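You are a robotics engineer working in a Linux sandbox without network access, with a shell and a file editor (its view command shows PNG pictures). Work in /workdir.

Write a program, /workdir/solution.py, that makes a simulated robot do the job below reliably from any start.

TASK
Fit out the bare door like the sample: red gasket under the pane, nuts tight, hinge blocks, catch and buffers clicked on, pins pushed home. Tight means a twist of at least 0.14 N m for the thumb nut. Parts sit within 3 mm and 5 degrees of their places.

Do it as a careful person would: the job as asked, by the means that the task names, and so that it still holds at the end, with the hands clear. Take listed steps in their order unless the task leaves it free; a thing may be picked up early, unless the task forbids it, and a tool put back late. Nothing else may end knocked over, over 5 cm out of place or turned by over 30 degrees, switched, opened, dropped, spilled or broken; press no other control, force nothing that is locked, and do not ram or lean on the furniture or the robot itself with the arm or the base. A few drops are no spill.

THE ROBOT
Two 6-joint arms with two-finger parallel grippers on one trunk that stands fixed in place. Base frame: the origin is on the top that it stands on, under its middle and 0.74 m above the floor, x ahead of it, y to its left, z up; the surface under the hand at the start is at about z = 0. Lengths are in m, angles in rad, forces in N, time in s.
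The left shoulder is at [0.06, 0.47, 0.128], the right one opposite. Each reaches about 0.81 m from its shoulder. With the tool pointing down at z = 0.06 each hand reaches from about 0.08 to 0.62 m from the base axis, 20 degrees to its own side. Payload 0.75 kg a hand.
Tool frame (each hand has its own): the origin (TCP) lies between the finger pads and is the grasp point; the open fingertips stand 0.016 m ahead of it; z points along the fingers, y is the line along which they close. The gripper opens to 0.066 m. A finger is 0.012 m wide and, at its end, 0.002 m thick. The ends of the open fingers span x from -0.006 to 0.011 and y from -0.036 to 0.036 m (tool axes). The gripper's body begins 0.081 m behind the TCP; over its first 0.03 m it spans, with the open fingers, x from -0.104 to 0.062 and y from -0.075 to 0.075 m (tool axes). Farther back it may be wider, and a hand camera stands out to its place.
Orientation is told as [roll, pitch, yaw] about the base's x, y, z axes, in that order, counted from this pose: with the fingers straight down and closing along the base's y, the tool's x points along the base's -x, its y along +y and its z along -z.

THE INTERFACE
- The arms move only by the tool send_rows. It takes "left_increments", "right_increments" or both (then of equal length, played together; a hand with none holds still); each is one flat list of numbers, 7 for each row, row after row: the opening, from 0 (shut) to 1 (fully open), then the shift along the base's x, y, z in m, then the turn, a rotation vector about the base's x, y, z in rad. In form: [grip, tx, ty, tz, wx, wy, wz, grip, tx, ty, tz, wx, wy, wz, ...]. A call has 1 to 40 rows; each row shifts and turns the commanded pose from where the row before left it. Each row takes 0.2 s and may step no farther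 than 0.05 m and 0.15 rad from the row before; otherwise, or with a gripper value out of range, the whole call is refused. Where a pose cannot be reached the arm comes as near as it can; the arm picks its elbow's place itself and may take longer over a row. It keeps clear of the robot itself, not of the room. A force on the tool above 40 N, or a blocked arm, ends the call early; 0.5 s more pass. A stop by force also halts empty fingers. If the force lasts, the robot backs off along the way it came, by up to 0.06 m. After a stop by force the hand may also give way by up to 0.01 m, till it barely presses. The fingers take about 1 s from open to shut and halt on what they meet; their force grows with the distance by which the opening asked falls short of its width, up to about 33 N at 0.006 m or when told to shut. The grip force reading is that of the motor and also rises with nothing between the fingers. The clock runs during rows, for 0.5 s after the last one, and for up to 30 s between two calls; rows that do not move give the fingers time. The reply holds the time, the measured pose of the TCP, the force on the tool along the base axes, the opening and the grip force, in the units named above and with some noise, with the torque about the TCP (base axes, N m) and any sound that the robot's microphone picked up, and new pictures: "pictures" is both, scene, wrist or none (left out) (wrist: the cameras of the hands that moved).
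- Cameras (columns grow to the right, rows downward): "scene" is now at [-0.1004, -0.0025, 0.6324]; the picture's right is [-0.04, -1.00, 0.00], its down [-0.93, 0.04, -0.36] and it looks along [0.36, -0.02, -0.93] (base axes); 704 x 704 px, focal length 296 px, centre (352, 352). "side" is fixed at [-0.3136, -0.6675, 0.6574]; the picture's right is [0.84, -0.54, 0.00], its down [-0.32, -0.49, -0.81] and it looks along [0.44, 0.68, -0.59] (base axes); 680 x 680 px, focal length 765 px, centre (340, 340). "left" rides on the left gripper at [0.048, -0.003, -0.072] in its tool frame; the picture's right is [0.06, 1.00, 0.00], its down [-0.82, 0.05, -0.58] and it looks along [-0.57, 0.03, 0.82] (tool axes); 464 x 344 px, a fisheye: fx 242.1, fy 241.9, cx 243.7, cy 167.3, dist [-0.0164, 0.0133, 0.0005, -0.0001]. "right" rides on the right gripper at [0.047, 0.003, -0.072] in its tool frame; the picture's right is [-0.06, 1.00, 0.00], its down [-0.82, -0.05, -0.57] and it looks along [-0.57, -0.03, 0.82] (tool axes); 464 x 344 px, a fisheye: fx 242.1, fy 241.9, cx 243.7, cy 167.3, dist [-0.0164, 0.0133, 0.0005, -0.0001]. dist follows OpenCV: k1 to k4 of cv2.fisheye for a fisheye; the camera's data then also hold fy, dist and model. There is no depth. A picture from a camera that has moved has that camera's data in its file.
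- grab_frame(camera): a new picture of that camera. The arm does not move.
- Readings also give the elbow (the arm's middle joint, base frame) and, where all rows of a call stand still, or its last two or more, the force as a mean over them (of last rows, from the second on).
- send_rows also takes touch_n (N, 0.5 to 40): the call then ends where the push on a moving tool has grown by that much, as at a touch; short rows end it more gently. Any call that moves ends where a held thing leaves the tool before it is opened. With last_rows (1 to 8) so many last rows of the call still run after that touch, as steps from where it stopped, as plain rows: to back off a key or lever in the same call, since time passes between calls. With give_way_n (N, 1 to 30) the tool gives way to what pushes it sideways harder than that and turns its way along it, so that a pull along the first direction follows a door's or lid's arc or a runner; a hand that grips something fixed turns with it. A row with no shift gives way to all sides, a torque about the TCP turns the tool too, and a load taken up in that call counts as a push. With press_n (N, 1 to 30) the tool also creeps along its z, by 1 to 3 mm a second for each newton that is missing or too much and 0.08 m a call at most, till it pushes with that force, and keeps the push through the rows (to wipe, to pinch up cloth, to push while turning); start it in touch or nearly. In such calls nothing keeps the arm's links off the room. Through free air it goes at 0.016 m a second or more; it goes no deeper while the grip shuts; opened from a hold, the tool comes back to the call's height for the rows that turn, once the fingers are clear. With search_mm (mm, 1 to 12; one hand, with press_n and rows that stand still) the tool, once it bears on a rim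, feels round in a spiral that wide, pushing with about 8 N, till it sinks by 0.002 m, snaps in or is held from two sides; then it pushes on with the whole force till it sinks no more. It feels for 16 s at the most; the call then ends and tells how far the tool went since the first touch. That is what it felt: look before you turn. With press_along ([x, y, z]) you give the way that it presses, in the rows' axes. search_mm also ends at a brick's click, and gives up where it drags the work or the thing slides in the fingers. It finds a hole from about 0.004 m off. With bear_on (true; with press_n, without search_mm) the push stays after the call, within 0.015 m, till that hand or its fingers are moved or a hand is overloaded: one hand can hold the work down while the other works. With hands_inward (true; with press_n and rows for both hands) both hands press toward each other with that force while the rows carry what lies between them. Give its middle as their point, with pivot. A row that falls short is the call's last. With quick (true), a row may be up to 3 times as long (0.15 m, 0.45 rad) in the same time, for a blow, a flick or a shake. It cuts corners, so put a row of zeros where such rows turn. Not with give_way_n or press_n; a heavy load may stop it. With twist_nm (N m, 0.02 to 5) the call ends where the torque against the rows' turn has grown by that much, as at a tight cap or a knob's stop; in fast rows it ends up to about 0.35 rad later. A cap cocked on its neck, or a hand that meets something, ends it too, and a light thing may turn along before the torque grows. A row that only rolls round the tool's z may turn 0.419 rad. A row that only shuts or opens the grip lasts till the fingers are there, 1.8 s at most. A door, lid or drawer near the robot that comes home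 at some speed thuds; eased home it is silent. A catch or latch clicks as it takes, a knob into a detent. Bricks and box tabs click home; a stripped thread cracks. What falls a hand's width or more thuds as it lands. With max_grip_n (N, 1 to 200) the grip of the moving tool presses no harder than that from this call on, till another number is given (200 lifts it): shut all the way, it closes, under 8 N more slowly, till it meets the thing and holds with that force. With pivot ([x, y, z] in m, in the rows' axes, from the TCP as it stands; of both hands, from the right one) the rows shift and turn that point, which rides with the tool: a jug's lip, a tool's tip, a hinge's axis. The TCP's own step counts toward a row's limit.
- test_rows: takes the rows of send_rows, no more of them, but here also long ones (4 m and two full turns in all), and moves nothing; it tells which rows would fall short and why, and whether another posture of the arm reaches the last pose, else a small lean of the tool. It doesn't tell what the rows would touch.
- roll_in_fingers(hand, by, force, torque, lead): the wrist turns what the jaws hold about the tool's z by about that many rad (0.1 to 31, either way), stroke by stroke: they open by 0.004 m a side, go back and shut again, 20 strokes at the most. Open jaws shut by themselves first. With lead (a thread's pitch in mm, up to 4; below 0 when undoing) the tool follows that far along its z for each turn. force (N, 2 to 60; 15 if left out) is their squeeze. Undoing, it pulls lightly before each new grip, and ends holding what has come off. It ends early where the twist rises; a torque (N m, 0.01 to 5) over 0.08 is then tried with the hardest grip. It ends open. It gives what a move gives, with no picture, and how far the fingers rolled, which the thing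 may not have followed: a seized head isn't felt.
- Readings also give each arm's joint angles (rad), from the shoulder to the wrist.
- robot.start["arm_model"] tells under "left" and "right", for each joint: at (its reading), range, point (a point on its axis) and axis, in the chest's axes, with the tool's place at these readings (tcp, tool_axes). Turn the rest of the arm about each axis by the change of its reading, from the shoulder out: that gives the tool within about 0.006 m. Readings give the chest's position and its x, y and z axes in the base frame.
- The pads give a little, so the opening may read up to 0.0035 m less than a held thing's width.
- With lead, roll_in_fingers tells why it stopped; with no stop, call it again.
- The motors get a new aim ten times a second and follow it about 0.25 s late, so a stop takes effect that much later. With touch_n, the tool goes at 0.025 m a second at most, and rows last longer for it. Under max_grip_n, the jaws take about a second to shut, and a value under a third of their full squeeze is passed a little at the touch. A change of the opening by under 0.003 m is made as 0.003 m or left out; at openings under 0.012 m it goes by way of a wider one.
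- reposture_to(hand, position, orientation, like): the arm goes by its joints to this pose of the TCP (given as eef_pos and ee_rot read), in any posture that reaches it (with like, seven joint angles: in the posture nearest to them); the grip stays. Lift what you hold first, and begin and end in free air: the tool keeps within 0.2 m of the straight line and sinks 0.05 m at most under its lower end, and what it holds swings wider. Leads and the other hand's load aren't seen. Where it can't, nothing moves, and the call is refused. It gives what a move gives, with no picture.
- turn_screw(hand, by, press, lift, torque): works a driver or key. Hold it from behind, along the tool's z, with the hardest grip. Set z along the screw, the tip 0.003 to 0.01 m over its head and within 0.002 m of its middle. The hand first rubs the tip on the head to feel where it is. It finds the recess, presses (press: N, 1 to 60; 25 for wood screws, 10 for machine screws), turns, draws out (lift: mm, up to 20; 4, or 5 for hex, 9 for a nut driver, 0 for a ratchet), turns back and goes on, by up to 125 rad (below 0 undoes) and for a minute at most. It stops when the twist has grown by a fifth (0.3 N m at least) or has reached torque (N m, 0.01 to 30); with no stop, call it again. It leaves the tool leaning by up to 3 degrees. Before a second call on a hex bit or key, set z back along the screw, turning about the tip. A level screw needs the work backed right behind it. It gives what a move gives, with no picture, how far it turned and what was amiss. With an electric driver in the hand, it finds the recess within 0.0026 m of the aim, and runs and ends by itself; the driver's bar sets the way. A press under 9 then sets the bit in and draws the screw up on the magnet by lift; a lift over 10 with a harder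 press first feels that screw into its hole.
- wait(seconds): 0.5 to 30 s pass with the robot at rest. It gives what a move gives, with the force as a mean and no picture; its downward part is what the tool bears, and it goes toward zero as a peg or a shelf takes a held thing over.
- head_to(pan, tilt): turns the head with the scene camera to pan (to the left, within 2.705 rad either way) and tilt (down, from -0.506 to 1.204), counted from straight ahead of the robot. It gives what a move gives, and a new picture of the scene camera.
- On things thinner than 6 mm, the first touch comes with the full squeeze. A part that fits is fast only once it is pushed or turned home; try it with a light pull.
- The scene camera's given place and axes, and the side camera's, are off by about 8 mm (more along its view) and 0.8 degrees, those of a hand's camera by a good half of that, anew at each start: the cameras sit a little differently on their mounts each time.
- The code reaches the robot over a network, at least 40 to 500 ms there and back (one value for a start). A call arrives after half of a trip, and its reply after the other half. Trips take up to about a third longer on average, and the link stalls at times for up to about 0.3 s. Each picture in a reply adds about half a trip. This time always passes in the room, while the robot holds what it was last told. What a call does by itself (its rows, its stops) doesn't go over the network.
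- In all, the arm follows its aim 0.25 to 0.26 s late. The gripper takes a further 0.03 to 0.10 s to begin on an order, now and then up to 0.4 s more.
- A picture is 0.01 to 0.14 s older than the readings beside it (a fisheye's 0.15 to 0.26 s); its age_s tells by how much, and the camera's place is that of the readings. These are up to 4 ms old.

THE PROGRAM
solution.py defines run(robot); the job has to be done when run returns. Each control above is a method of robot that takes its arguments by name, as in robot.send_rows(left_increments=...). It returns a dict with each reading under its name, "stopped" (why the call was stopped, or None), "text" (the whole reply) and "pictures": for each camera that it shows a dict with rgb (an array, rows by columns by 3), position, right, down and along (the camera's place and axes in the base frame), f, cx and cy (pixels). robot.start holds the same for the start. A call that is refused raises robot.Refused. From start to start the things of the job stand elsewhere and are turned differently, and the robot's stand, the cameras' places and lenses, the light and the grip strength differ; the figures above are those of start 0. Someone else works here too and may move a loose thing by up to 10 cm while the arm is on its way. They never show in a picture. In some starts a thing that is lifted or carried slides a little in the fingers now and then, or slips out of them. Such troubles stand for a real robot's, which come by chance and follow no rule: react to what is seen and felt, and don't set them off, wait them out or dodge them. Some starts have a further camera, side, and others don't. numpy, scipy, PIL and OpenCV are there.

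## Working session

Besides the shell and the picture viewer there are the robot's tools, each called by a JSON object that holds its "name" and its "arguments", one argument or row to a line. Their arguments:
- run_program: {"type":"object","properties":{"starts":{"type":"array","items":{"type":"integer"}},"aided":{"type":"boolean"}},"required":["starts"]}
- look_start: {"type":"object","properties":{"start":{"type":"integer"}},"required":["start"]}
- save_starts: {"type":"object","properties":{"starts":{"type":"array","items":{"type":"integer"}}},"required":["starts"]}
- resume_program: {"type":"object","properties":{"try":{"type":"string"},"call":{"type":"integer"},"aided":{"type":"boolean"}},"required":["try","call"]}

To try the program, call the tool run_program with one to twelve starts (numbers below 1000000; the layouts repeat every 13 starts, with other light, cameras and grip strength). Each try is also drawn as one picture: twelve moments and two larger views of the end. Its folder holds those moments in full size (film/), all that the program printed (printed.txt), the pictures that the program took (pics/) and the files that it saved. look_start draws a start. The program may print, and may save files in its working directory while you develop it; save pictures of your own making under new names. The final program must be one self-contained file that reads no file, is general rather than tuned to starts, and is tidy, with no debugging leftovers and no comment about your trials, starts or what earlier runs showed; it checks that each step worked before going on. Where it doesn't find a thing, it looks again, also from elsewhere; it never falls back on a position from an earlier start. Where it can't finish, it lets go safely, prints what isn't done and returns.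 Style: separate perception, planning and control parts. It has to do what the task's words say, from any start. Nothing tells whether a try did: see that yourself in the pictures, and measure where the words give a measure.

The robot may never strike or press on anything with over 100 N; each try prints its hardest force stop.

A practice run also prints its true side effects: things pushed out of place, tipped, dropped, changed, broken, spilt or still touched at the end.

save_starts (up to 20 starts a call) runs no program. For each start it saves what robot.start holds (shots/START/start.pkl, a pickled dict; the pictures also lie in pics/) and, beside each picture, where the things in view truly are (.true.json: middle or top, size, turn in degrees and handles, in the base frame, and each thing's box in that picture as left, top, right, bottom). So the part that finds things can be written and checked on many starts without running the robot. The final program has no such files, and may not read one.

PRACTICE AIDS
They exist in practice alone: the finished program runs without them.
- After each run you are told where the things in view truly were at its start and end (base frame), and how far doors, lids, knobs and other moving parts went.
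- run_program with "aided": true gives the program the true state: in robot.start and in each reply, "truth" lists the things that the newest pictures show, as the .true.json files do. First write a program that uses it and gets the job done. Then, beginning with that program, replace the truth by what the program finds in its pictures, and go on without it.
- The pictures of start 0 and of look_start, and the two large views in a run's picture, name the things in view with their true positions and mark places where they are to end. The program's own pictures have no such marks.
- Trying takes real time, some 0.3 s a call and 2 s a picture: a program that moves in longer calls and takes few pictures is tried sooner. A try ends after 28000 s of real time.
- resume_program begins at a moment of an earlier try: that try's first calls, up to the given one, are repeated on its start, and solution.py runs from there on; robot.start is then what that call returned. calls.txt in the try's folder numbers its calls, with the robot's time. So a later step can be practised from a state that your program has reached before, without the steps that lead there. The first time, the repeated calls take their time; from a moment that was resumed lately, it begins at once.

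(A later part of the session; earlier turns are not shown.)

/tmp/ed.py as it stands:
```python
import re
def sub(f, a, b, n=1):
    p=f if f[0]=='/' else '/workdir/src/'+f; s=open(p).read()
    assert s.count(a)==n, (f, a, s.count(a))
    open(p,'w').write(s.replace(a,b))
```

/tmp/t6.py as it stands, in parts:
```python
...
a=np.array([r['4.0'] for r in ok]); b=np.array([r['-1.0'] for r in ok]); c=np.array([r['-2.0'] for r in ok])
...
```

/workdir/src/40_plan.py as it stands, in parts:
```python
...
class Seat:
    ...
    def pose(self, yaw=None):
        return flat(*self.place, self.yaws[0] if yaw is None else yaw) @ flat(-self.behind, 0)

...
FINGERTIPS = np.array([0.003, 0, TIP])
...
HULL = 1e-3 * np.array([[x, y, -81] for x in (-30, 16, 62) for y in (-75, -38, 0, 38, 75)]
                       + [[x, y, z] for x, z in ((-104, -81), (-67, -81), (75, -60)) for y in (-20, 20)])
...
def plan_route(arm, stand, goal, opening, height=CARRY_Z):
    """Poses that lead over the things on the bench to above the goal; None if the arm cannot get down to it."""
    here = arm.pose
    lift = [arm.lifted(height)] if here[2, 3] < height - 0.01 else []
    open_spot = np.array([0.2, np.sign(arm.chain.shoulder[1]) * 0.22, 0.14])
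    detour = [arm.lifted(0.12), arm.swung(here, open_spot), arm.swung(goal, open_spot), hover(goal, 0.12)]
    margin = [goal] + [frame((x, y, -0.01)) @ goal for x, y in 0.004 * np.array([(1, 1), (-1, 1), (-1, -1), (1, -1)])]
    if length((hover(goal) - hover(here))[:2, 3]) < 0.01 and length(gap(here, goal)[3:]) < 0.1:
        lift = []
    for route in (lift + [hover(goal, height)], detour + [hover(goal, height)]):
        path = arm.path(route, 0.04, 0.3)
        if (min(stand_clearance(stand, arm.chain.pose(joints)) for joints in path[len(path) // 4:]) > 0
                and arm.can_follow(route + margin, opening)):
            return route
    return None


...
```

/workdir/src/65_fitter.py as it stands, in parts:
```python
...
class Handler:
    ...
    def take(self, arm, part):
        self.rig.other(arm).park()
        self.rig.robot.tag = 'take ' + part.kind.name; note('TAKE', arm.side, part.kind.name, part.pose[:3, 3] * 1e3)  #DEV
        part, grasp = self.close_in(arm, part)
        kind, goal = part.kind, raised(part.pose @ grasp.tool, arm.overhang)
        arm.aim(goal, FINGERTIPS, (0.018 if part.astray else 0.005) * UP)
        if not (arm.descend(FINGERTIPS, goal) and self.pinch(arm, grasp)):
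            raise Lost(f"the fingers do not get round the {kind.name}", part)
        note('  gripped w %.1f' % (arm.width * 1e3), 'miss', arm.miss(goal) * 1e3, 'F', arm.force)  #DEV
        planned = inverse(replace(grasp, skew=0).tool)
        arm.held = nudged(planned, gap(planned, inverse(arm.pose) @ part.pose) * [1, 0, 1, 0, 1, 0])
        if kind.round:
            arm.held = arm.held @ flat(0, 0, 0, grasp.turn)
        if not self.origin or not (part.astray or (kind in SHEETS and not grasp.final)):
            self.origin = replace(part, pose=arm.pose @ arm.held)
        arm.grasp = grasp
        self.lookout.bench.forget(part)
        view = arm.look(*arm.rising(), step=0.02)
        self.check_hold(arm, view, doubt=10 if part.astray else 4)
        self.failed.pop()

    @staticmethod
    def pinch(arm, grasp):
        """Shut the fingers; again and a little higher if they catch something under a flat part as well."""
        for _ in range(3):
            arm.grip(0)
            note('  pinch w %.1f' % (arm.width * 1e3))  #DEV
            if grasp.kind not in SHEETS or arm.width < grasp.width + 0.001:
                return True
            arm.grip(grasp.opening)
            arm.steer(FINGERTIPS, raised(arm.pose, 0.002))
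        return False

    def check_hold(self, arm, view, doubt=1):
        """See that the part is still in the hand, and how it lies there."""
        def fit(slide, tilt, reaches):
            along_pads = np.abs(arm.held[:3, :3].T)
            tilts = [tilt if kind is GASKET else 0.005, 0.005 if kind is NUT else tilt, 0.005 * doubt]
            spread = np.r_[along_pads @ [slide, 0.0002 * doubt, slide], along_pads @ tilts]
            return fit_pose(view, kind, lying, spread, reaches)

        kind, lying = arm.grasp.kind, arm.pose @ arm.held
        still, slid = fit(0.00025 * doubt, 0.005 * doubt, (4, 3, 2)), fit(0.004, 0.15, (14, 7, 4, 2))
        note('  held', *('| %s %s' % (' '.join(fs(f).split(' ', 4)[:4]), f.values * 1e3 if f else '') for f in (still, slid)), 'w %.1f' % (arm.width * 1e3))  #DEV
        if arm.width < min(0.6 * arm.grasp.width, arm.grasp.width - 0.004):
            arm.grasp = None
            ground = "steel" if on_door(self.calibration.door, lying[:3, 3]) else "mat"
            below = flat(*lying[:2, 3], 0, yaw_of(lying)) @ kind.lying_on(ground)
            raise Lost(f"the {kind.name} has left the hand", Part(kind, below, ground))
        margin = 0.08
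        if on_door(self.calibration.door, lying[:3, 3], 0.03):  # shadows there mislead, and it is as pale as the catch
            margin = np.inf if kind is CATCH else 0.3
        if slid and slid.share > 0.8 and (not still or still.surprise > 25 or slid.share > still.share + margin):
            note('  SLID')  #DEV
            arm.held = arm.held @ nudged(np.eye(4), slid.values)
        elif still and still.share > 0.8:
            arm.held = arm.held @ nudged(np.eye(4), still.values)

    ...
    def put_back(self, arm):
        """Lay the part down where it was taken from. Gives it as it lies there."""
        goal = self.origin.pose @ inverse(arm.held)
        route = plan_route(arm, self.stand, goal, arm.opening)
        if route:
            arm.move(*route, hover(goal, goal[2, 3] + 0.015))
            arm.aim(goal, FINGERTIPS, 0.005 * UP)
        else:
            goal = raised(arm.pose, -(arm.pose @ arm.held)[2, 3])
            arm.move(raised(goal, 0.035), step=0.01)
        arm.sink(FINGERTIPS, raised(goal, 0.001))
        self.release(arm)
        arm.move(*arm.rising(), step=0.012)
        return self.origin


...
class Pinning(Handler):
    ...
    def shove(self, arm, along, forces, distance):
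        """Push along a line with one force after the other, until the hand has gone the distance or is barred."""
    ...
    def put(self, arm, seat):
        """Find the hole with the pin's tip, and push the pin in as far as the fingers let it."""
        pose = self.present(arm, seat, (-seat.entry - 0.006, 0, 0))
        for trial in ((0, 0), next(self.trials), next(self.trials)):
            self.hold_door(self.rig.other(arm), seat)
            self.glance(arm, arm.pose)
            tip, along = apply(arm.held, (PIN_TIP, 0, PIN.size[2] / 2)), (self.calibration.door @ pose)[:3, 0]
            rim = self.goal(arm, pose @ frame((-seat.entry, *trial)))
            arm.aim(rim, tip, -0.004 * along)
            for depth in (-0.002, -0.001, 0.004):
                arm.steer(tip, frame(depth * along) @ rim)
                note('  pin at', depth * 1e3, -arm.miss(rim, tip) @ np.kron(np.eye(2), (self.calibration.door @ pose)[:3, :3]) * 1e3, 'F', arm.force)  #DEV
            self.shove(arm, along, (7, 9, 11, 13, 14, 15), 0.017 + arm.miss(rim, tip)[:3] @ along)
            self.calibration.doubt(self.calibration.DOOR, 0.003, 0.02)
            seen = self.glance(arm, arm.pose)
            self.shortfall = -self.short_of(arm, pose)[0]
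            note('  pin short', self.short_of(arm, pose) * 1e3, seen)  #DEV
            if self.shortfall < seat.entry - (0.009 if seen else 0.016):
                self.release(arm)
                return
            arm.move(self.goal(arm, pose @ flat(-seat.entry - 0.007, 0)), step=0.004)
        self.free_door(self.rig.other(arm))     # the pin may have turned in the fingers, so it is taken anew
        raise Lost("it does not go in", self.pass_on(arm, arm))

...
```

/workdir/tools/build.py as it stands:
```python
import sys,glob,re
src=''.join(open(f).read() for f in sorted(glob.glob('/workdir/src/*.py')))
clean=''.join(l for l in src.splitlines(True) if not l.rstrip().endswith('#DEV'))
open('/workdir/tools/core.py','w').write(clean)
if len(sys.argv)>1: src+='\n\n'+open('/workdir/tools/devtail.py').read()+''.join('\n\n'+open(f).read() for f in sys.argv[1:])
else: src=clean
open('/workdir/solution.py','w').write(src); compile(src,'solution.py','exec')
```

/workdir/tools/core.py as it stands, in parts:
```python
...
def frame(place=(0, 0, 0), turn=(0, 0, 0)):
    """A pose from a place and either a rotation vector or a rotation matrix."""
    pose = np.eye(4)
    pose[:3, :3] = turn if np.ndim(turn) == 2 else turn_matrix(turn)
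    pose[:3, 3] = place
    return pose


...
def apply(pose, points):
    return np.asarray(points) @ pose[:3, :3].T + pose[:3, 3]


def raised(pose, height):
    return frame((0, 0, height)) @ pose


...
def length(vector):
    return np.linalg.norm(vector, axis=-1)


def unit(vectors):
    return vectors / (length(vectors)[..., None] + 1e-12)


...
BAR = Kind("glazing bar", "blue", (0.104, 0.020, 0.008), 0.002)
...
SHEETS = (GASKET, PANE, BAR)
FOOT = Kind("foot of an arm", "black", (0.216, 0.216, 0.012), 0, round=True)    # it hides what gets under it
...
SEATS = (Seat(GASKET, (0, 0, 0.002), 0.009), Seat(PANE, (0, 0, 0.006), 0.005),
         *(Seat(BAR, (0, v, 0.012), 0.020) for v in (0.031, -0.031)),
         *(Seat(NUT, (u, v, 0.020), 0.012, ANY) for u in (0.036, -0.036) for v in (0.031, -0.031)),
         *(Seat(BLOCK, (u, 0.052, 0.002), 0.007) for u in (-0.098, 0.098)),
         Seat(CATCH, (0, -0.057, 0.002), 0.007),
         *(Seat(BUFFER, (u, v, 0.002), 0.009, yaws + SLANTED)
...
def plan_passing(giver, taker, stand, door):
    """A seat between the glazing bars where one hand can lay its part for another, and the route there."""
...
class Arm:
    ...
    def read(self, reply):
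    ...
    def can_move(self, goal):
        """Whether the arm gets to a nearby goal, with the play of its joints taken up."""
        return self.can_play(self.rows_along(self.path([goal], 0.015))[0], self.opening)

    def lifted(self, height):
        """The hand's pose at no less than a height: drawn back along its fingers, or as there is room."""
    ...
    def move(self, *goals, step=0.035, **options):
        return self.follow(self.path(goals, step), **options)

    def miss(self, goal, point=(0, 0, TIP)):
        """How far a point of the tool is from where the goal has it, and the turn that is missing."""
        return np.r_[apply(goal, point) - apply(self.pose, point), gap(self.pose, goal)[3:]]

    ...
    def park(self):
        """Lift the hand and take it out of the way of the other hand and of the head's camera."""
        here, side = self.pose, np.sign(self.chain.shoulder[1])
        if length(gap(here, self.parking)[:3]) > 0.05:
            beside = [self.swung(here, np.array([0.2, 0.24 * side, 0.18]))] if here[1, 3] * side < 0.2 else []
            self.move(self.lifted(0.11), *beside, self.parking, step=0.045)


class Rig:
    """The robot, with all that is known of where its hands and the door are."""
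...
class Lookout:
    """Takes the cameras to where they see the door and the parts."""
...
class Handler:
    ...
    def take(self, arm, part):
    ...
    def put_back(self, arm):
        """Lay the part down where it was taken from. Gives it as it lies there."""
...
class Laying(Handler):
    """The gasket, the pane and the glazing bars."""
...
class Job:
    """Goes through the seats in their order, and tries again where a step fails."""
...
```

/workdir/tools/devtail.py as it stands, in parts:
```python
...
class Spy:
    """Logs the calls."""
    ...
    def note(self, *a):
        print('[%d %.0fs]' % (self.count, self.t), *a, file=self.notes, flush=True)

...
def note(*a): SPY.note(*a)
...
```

```bash
cd /workdir; cat >> /tmp/t6.py <<'E'
print('ok: lateral - progress',np.sort(np.hypot(a[:,1],a[:,2])-a[:,0])[-8:])
E
./py /tmp/t6.py | tail -1
cat > /tmp/e2.py <<'E'
exec(open('/tmp/ed.py').read())
sub('65_fitter.py', '''            self.shove(arm, along, (7, 9, 11, 13, 14, 15), 0.017 + arm.miss(rim, tip)[:3] @ along)
''', '''            gone = -arm.miss(rim, tip)[:3]
            if length(np.cross(gone, along)) < gone @ along + 0.0009:   # beside the hole, the tip skids instead
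                self.shove(arm, along, (7, 9, 11, 13, 14, 15), 0.017 - gone @ along)
''')
sub('65_fitter.py', '''        if not self.origin or not (part.astray or (kind in SHEETS and not grasp.final)):
            self.origin = replace(part, pose=arm.pose @ arm.held)
        arm.grasp = grasp
''', '''        arm.grasp = grasp
        self.draw_out(arm)
        if not self.origin or not (part.astray or (kind in SHEETS and not grasp.final)):
            self.origin = replace(part, pose=arm.pose @ arm.held)
''')
sub('65_fitter.py', '''    def check_hold(self, arm, view, doubt=1):''', '''    @staticmethod
    def draw_out(arm):
        """Slide the held part out from under the arm's foot, where it might catch on the way up."""
        axis, corners = arm.chain.shoulder[:2], apply(arm.pose @ arm.held, np.vstack(arm.grasp.kind.bodies))
        depth = FOOT.size[0] / 2 + 0.005 - length(corners[:, :2] - axis).min()
        out = frame((*depth * unit(arm.pose[:2, 3] - axis), 0.002)) @ arm.pose
        if depth > 0.01 and arm.can_move(out):
            arm.move(out, step=0.008)
            note('  DRAWN OUT %.0f' % (depth * 1e3), arm.miss(out) * 1e3, 'F', arm.force)  #DEV

    def check_hold(self, arm, view, doubt=1):''')
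sub('65_fitter.py', '''        """Lay the part down where it was taken from. Gives it as it lies there."""''',
 '''        """Lay the part down where it was taken from, or else below the hand. Gives it as it lay there."""''')
sub('65_fitter.py', '''            goal = raised(arm.pose, -(arm.pose @ arm.held)[2, 3])
''', '''            goal = raised(arm.pose, arm.grasp.kind.tips + 0.003 - apply(arm.pose, FINGERTIPS)[2])
''')
sub('40_plan.py', '''    here = arm.pose
    lift = [arm.lifted(height)]''', '''    if apply(goal, HULL)[:, 2].min() < 0.015:
        return None
    here = arm.pose
    lift = [arm.lifted(height)]''')
E
./py /tmp/e2.py; python3 tools/build.py; ./py tools/lint.py; cat exp/k8.py; cat exp/j3.py
```

```text
  0.34924225  0.72315462]
unused: ['run']
long lines: []
def body(robot):
    global SPY
    SPY = Spy(robot)
    rig = Rig(SPY); SPY.rig = rig
    job = Job(rig)
    arm = rig.arms[0]
    if START == 140:
        for place in ((0.019, -0.372), (0.10, -0.368)):
            job.handler = h = Screwing(rig, job.lookout)
            job.wanted = job.choose(SEATS[4])
            fake = Part(NUT, flat(*place), "mat")
            plan = plan_grasp(arm, h.stand, fake, [])
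            note('PLAN', plan and plan[0])
            h.take(arm, job.wanted)
            opts = [(yaw, flat(*place, 0, yaw) @ inverse(arm.held), 0) for yaw in ANY]
            best = best_of(arm, h.stand, opts, lambda _: 0.034)
            note('BEST', best and best[0])
            if best:
                h.origin = Part(NUT, flat(*place, 0, best[0]), "mat")
            h.put_back(arm)
            job.lookout.survey()
            parts = [p for p in job.lookout.bench.parts if p.kind is NUT]
            note('NUTS', [p.pose[:2, 3] * 1e3 for p in parts])
            part = min(parts, key=lambda p: length(p.pose[:2, 3] - place))
            h.origin = None
            home = job.wanted
            for _ in range(3):
                try:
                    h.take(arm, part); break
                except Trouble as t:
                    note('TROUBLE', t); job.regroup()
            if arm.grasp:
                h.origin = replace(h.origin, pose=flat(*home.pose[:2, 3], 0, yaw_of(h.origin.pose)))
                h.put_back(arm)
            job.lookout.survey()
    else:
        for i in range(4):
            job.fit(SEATS[i])
        job.handler = Clicking(rig, job.lookout)
        job.make_room(SEATS[12], 0.2)
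        job.fit(SEATS[12])
    for arm in rig.arms: arm.park()


def run(robot):
    try:
        body(robot)
    except Exception:
        note(traceback.format_exc())
    note('END')
real_run = run


def run(robot):
    global SPY
    SPY = Spy(robot)
    try:
        real_run(SPY)
        SPY.grab_frame(camera="scene")
    except Exception:
        note(traceback.format_exc())
    note('END')
```

```bash
cd /workdir; cat > /tmp/e3.py <<'E'
exec(open('/tmp/ed.py').read())
sub('65_fitter.py', '''raised(arm.pose, arm.grasp.kind.tips + 0.003 - apply(arm.pose, FINGERTIPS)[2])''',
 '''raised(arm.pose, apply(arm.grasp.tool, FINGERTIPS)[2] - apply(arm.pose, FINGERTIPS)[2])''')
E
./py /tmp/e3.py
cat > exp/k9.py <<'E'
def body(robot):
    global SPY
    SPY = Spy(robot)
    rig = Rig(SPY); SPY.rig = rig
    job = Job(rig)
    for i in range(3):
        job.fit(SEATS[i])
    for arm in rig.arms: arm.park()


def run(robot):
    try:
        body(robot)
    except Exception:
        note(traceback.format_exc())
    note('END')
E
python3 tools/build.py exp/k9.py
```

```text
(no output)
```

{"name": "run_program", "arguments": {
  "starts": [167],
  "aided": true
}}

```text
start 167: the program ran to its end; ended at 212 s after 106 calls; force stops 0; side effects: none; picture: runs/038_start167/film.png
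truly, at the start (base frame, m): bare housing door middle [0.166, 0.041, 0.016], turned -73.0 degrees; window gasket middle [0.195, 0.307, 0.018], turned -61.0 degrees; laser window pane middle [0.269, 0.348, 0.019], turned -61.0 degrees; glazing bar middle [-0.008, 0.219, 0.004], turned -86.0 degrees; glazing bar middle [0.051, 0.32, 0.004], turned -106.0 degrees; hinge pin middle [0.247, -0.197, 0.02], turned 106.0 degrees; hinge pin middle [0.288, -0.2, 0.02], turned 94.0 degrees; thumb nut middle [-0.016, -0.152, 0.007], turned -109.0 degrees; thumb nut middle [0.049, -0.13, 0.007], turned -111.0 degrees; thumb nut middle [0.027, -0.219, 0.007], turned -93.0 degrees; thumb nut middle [-0.012, -0.25, 0.007], turned -73.0 degrees; hinge block middle [0.132, -0.176, 0.016], turned -104.0 degrees; hinge block middle [0.185, -0.136, 0.016], turned -116.0 degrees; magnetic catch middle [0.036, -0.313, 0.009], turned -65.0 degrees; rubber buffer middle [0.177, -0.2, 0.009], turned -124.0 degrees; rubber buffer middle [0.078, -0.186, 0.009], turned -74.0 degrees
truly, at the end (base frame, m): bare housing door middle [0.166, 0.041, 0.016], turned -73.0 degrees; window gasket middle [0.167, 0.04, 0.004], turned -73.0 degrees; laser window pane middle [0.166, 0.04, 0.009], turned -73.0 degrees; glazing bar middle [0.197, 0.049, 0.016], turned -73.0 degrees; glazing bar middle [0.051, 0.32, 0.004], turned -106.0 degrees; hinge pin middle [0.247, -0.197, 0.02], turned 106.0 degrees; hinge pin middle [0.288, -0.2, 0.02], turned 94.0 degrees; thumb nut middle [-0.016, -0.152, 0.007], turned -109.0 degrees; thumb nut middle [0.049, -0.13, 0.007], turned -111.0 degrees; thumb nut middle [0.027, -0.219, 0.007], turned -93.0 degrees; thumb nut middle [-0.012, -0.25, 0.007], turned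 -73.0 degrees; hinge block middle [0.132, -0.176, 0.016], turned -104.0 degrees; hinge block middle [0.185, -0.136, 0.016], turned -116.0 degrees; magnetic catch middle [0.036, -0.313, 0.009], turned -65.0 degrees; rubber buffer middle [0.177, -0.2, 0.009], turned -124.0 degrees; rubber buffer middle [0.078, -0.186, 0.009], turned -74.0 degrees
```

```bash
cd /workdir; sed -n '/TAKE left glazing/,$p' runs/038_start167/notes.txt | cut -c1-200 | head -90
```

```text
[85 173s] TAKE left glazing bar [ -8.5 216.1   0.0]
[87 178s]   tilt sur 2 share 1.00 148/148 28/28 148/148 28/28 | sur 0 share 1.00 148/148 28/28 148/148 28/28 [-0.1  0.2 -2.1 11.0 44.2  0.8]
[87 178s]   locate glazing bar mat sur 1 share 1.00 148/148 28/28 148/148 28/28 [-0.1  0.2  0.0  0.0  0.0  0.1]
[88 178s]   grasp turn 180 lean 0.0 at 0 0 crowd 0.00 1
[89 181s]   tilt sur 8 share 1.00 148/148 28/28 148/148 28/28 | sur 0 share 1.00 148/148 28/28 148/148 28/28 [-0.9  0.3 -1.4 32.3 34.9 -4.0]
[89 181s]   locate glazing bar mat sur 7 share 1.00 148/148 28/28 148/148 28/28 [-0.0 -0.5  0.0  0.0  0.0 -1.8]
[91 184s]     descend -1.2 F [ 0.0 -0.3  2.7]
[92 186s]   pinch w 18.9
[92 186s]   gripped w 18.9 miss [ 0.2 -0.4  1.5 -4.1  3.2 -3.5] F [-0.3  1.0  3.2]
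[93 188s]   held | sur 1 share 0.96 [-0.0 -0.1 -0.3 -2.1 17.7 -2.9] | sur 0 share 0.95 [-0.1 -0.1 -0.4 -2.5 18.2 -2.9] w 18.9
[94 188s] PLACE left glazing bar at (0, 31) mm on the door
[96 193s]   door ok sur 1 share 0.99 32/33 46/46 61/62 [ 0.2 -0.3  0.2  1.7  0.8 -3.0]
[96 193s]   held | sur 5 share 1.00 [  0.1   0.0   0.1   1.6 -10.3  -0.7] | sur 0 share 1.00 [  0.1   0.1   0.4   1.8 -14.7  -0.4] w 18.9
[97 195s]   door ok sur 1 share 1.00 33/33 40/40 49/49 [-0.1  0.3  0.1  0.2 -0.5  0.6]
[97 195s]   held | sur 3 share 1.00 [ 0.1  0.0  0.2  1.5 -7.3 -0.4] | sur 0 share 1.00 [ 0.2  0.0  0.5  2.2 -9.7 -0.3] w 18.9
[100 199s]     dip 5.7: 1.09 [-0.4  1.2 -0.1] F [-0.3  0.2  1.7]
[100 199s]   enter [ 0.0  0.0] at [  1.3   0.0  16.4] tilt [-8.2 -0.3 -1.2] F [-0.3  0.2  1.7]
[101 200s]   lower [-0.0  0.1  9.9] F [-1.2  0.3  2.2]
[102 202s]   lower [ 0.0  0.1  3.4] F [ 0.5  0.3  1.7]
[103 203s]   lower [-0.0  0.1 -0.8] F [-0.5 -0.3  6.0]
[105 207s]   door ok sur 1 share 0.99 37/38 62/63 63/63 [ 0.0 -0.3  0.0  2.3  0.7 -0.1]
[105 207s]   SEATED sur 2 share 1.00 148/148 28/28 148/148 27/28 [  0.0   0.5  -1.9  24.6 -19.5  -0.6]
[106 212s] END
```

```bash
cd /workdir; cat > exp/k9.py <<'E'
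def body(robot):
    global SPY
    SPY = Spy(robot)
    rig = Rig(SPY); SPY.rig = rig
    tour = Lookout.tour
    Lookout.tour = lambda self, arm: arm.side == "left" and tour(self, arm)
    job = Job(rig)
    arm = rig.arms[1]
    job.handler = h = Laying(rig, job.lookout)
    bar = max((p for p in job.lookout.bench.parts if p.kind is BAR), key=lambda p: p.pose[1, 3])
    h.take(arm, bar)
    note('ORIGIN', h.origin.pose[:3, 3] * 1e3, 'PASS', bool(plan_passing(arm, arm, h.stand, rig.calibration.door)))
    true = h.origin
    h.origin = replace(true, pose=raised(true.pose, -0.05))
    h.put_back(arm)
    h.take(arm, true)
    note('ORIGIN', h.origin.pose[:3, 3] * 1e3, arm.grasp.final)


def run(robot):
    try:
        body(robot)
    except Exception:
        note(traceback.format_exc())
    note('END')
E
python3 tools/build.py exp/k9.py
```

```text
(no output)
```

{"name": "run_program", "arguments": {
  "starts": [167],
  "aided": true
}}

```text
start 167: the program ran to its end; ended at 80 s after 50 calls; force stops 1, the hardest at 59 N; side effects: door bar is still touched; picture: runs/039_start167/film.png
truly, at the start (base frame, m): bare housing door middle [0.166, 0.041, 0.016], turned -73.0 degrees; window gasket middle [0.195, 0.307, 0.018], turned -61.0 degrees; laser window pane middle [0.269, 0.348, 0.019], turned -61.0 degrees; glazing bar middle [-0.008, 0.219, 0.004], turned -86.0 degrees; glazing bar middle [0.051, 0.32, 0.004], turned -106.0 degrees; hinge pin middle [0.247, -0.197, 0.02], turned 106.0 degrees; hinge pin middle [0.288, -0.2, 0.02], turned 94.0 degrees; thumb nut middle [-0.016, -0.152, 0.007], turned -109.0 degrees; thumb nut middle [0.049, -0.13, 0.007], turned -111.0 degrees; thumb nut middle [0.027, -0.219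, 0.007], turned -93.0 degrees; thumb nut middle [-0.012, -0.25, 0.007], turned -73.0 degrees; hinge block middle [0.132, -0.176, 0.016], turned -104.0 degrees; hinge block middle [0.185, -0.136, 0.016], turned -116.0 degrees; magnetic catch middle [0.036, -0.313, 0.009], turned -65.0 degrees; rubber buffer middle [0.177, -0.2, 0.009], turned -124.0 degrees; rubber buffer middle [0.078, -0.186, 0.009], turned -74.0 degrees
truly, at the end (base frame, m): bare housing door middle [0.166, 0.041, 0.016], turned -73.0 degrees; window gasket middle [0.195, 0.307, 0.018], turned -61.0 degrees; laser window pane middle [0.269, 0.348, 0.019], turned -61.0 degrees; glazing bar middle [-0.008, 0.219, 0.004], turned -86.0 degrees; glazing bar middle [0.049, 0.289, 0.004], turned -105.0 degrees; hinge pin middle [0.247, -0.197, 0.02], turned 106.0 degrees; hinge pin middle [0.288, -0.2, 0.02], turned 94.0 degrees; thumb nut middle [-0.016, -0.152, 0.007], turned -109.0 degrees; thumb nut middle [0.049, -0.13, 0.007], turned -111.0 degrees; thumb nut middle [0.027, -0.219, 0.007], turned -93.0 degrees; thumb nut middle [-0.012, -0.25, 0.007], turned -73.0 degrees; hinge block middle [0.132, -0.176, 0.016], turned -104.0 degrees; hinge block middle [0.185, -0.136, 0.016], turned -116.0 degrees; magnetic catch middle [0.036, -0.313, 0.009], turned -65.0 degrees; rubber buffer middle [0.177, -0.2, 0.009], turned -124.0 degrees; rubber buffer middle [0.078, -0.186, 0.009], turned -74.0 degrees
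```

```bash
cd /workdir; sed -n '/TAKE left glazing/,$p' runs/039_start167/notes.txt | cut -c1-200 | head -90
```

```text
[23 55s] TAKE left glazing bar [  47.0  320.3    0.0]
[29 64s]   tilt sur 0 share 1.00 124/124 28/28 132/133 | sur 0 share 1.00 125/125 28/28 133/133 [  0.7  -0.4  -1.4 -31.9  14.5  -4.6]
[29 64s]   locate glazing bar mat sur 0 share 1.00 124/124 28/28 132/133 [ 0.3  0.5  0.0  0.0  0.0 -5.4]
[37 64s]   grasp turn 180 lean 0.3 at 0 0 crowd 0.00 1
[38 69s]   tilt sur 1 share 0.99 127/127 133/135 28/28 | sur 0 share 0.99 128/128 134/136 28/28 [ -0.6  -0.1  -2.0 -29.0  14.2   2.3]
[38 69s]   locate glazing bar mat sur 1 share 0.99 127/127 133/135 28/28 [-0.2 -0.4  0.0  0.0  0.0  2.0]
[40 72s]     descend -0.5 F [-0.1 -0.3  0.9]
[41 73s]   pinch w 18.9
[41 73s]   gripped w 18.9 miss [ 0.2  0.3  1.1 -2.4 -5.5 -6.7] F [-1.5 -2.4  5.1]
[43 75s]   DRAWN OUT 15 [-0.7  0.6 -1.0  1.4  0.6  5.1] F [-0.1  3.8 -0.3]
[45 77s]   held | sur 1 share 0.89 [-0.1 -0.1  0.3 -6.0  1.1 -7.6] | sur 0 share 0.89 [-0.1 -0.1  0.4 -5.7  1.1 -7.5] w 18.9
[47 77s] ORIGIN [  47.1  304.0    3.0] PASS True
[50 80s]   > send_rows STOP:stopped in row 4 (left hand): the force on the tool passed its limit at 59 N (the readings are from after the stop); the commanded pose is now the measured one stopped in r
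[50 80s] Traceback (most recent call last):
  File "solution.py", line 2512, in run
    body(robot)
    ~~~~^^^^^^^
  File "solution.py", line 2505, in body
    h.put_back(arm)
    ~~~~~~~~~~^^^^^
  File "solution.py", line 1909, in put_back
    arm.move(*route, hover(goal, goal[2, 3] + 0.015))
    ~~~~~~~~^^^^^^^^^^^^^^^^^^^^^^^^^^^^^^^^^^^^^^^^^
  File "solution.py", line 1311, in move
    return self.follow(self.path(goals, step), **options)
           ~~~~~~~~~~~^^^^^^^^^^^^^^^^^^^^^^^^^^^^^^^^^^^
  File "solution.py", line 1304, in follow
    raise Trouble(f"the {self.side} hand was stopped: {reply['stopped']}")
<run_path>.Trouble: the left hand was stopped: stopped in row 4 (left hand): the force on the tool passed its limit at 59 N (the readings are from after the stop); the commanded pose is now the measur

[50 80s] END
```

```bash
cd /workdir; cat > /tmp/e4.py <<'E'
exec(open('/tmp/ed.py').read())
sub('65_fitter.py', 'if depth > 0.01 and arm.can_move(out):', 'if depth > 0.02 and arm.can_move(out):')
E
./py /tmp/e4.py; python3 tools/build.py; ./py tools/lint.py; cp -r src old/src_040; cp solution.py old/solution_040.py; grep -n "DEV\|note(\|traceback\|open(\|pickle\|truth\|Spy\|\.tag\|\.last" solution.py; wc -l solution.py; tail -32 solution.py; grep -n -A32 "    def put(self, arm, seat):" solution.py | sed -n '/Find the hole/,/pass_on/p'
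```

```text
unused: ['run']
long lines: []
2381 solution.py
                    self.handler.put(holder, seat)
                    arm = holder
                self.handler.finish(arm, seat)
                self.rig.done.append(seat)
                return
            except FAULTS as trouble:
                print(f"The {seat}: {trouble}.")
                if isinstance(trouble, Lost):
                    self.misses += [self.wanted.pose] if self.wanted and not trouble.part else []
                    arm, self.wanted = None, trouble.part
                    if not trouble.part:
                        self.lookout.bench.parts = []
        raise Trouble(f"the {seat} could not be fitted")

    def work(self):
        try:
            for seat in SEATS:
                self.fit(seat)
        finally:
            if self.holder():
                self.handler.put_back(self.holder())


def run(robot):
    rig = Rig(robot)
    for step in (lambda: Job(rig).work(), *(arm.park for arm in rig.arms)):
        try:
            step()
        except FAULTS as trouble:
            print(f"Stopped: {trouble}.")
    missing = [str(seat) for seat in SEATS if seat not in rig.done]
    print("Not done: " + "; ".join(missing) if missing else "The door is fitted out.")
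2177-        """Find the hole with the pin's tip, and push the pin in as far as the fingers let it."""
2178-        pose = self.present(arm, seat, (-seat.entry - 0.006, 0, 0))
2179-        for trial in ((0, 0), next(self.trials), next(self.trials)):
2180-            self.hold_door(self.rig.other(arm), seat)
2181-            self.glance(arm, arm.pose)
2182-            tip, along = apply(arm.held, (PIN_TIP, 0, PIN.size[2] / 2)), (self.calibration.door @ pose)[:3, 0]
2183-            rim = self.goal(arm, pose @ frame((-seat.entry, *trial)))
2184-            arm.aim(rim, tip, -0.004 * along)
2185-            for depth in (-0.002, -0.001, 0.004):
2186-                arm.steer(tip, frame(depth * along) @ rim)
2187-            gone = -arm.miss(rim, tip)[:3]
2188-            if length(np.cross(gone, along)) < gone @ along + 0.0009:   # beside the hole, the tip skids instead
2189-                self.shove(arm, along, (7, 9, 11, 13, 14, 15), 0.017 - gone @ along)
2190-            self.calibration.doubt(self.calibration.DOOR, 0.003, 0.02)
2191-            seen = self.glance(arm, arm.pose)
2192-            self.shortfall = -self.short_of(arm, pose)[0]
2193-            if self.shortfall < seat.entry - (0.009 if seen else 0.016):
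2194-                self.release(arm)
2195-                return
2196-            arm.move(self.goal(arm, pose @ flat(-seat.entry - 0.007, 0)), step=0.004)
2197-        self.free_door(self.rig.other(arm))     # the pin may have turned in the fingers, so it is taken anew
2198-        raise Lost("it does not go in", self.pass_on(arm, arm))
```

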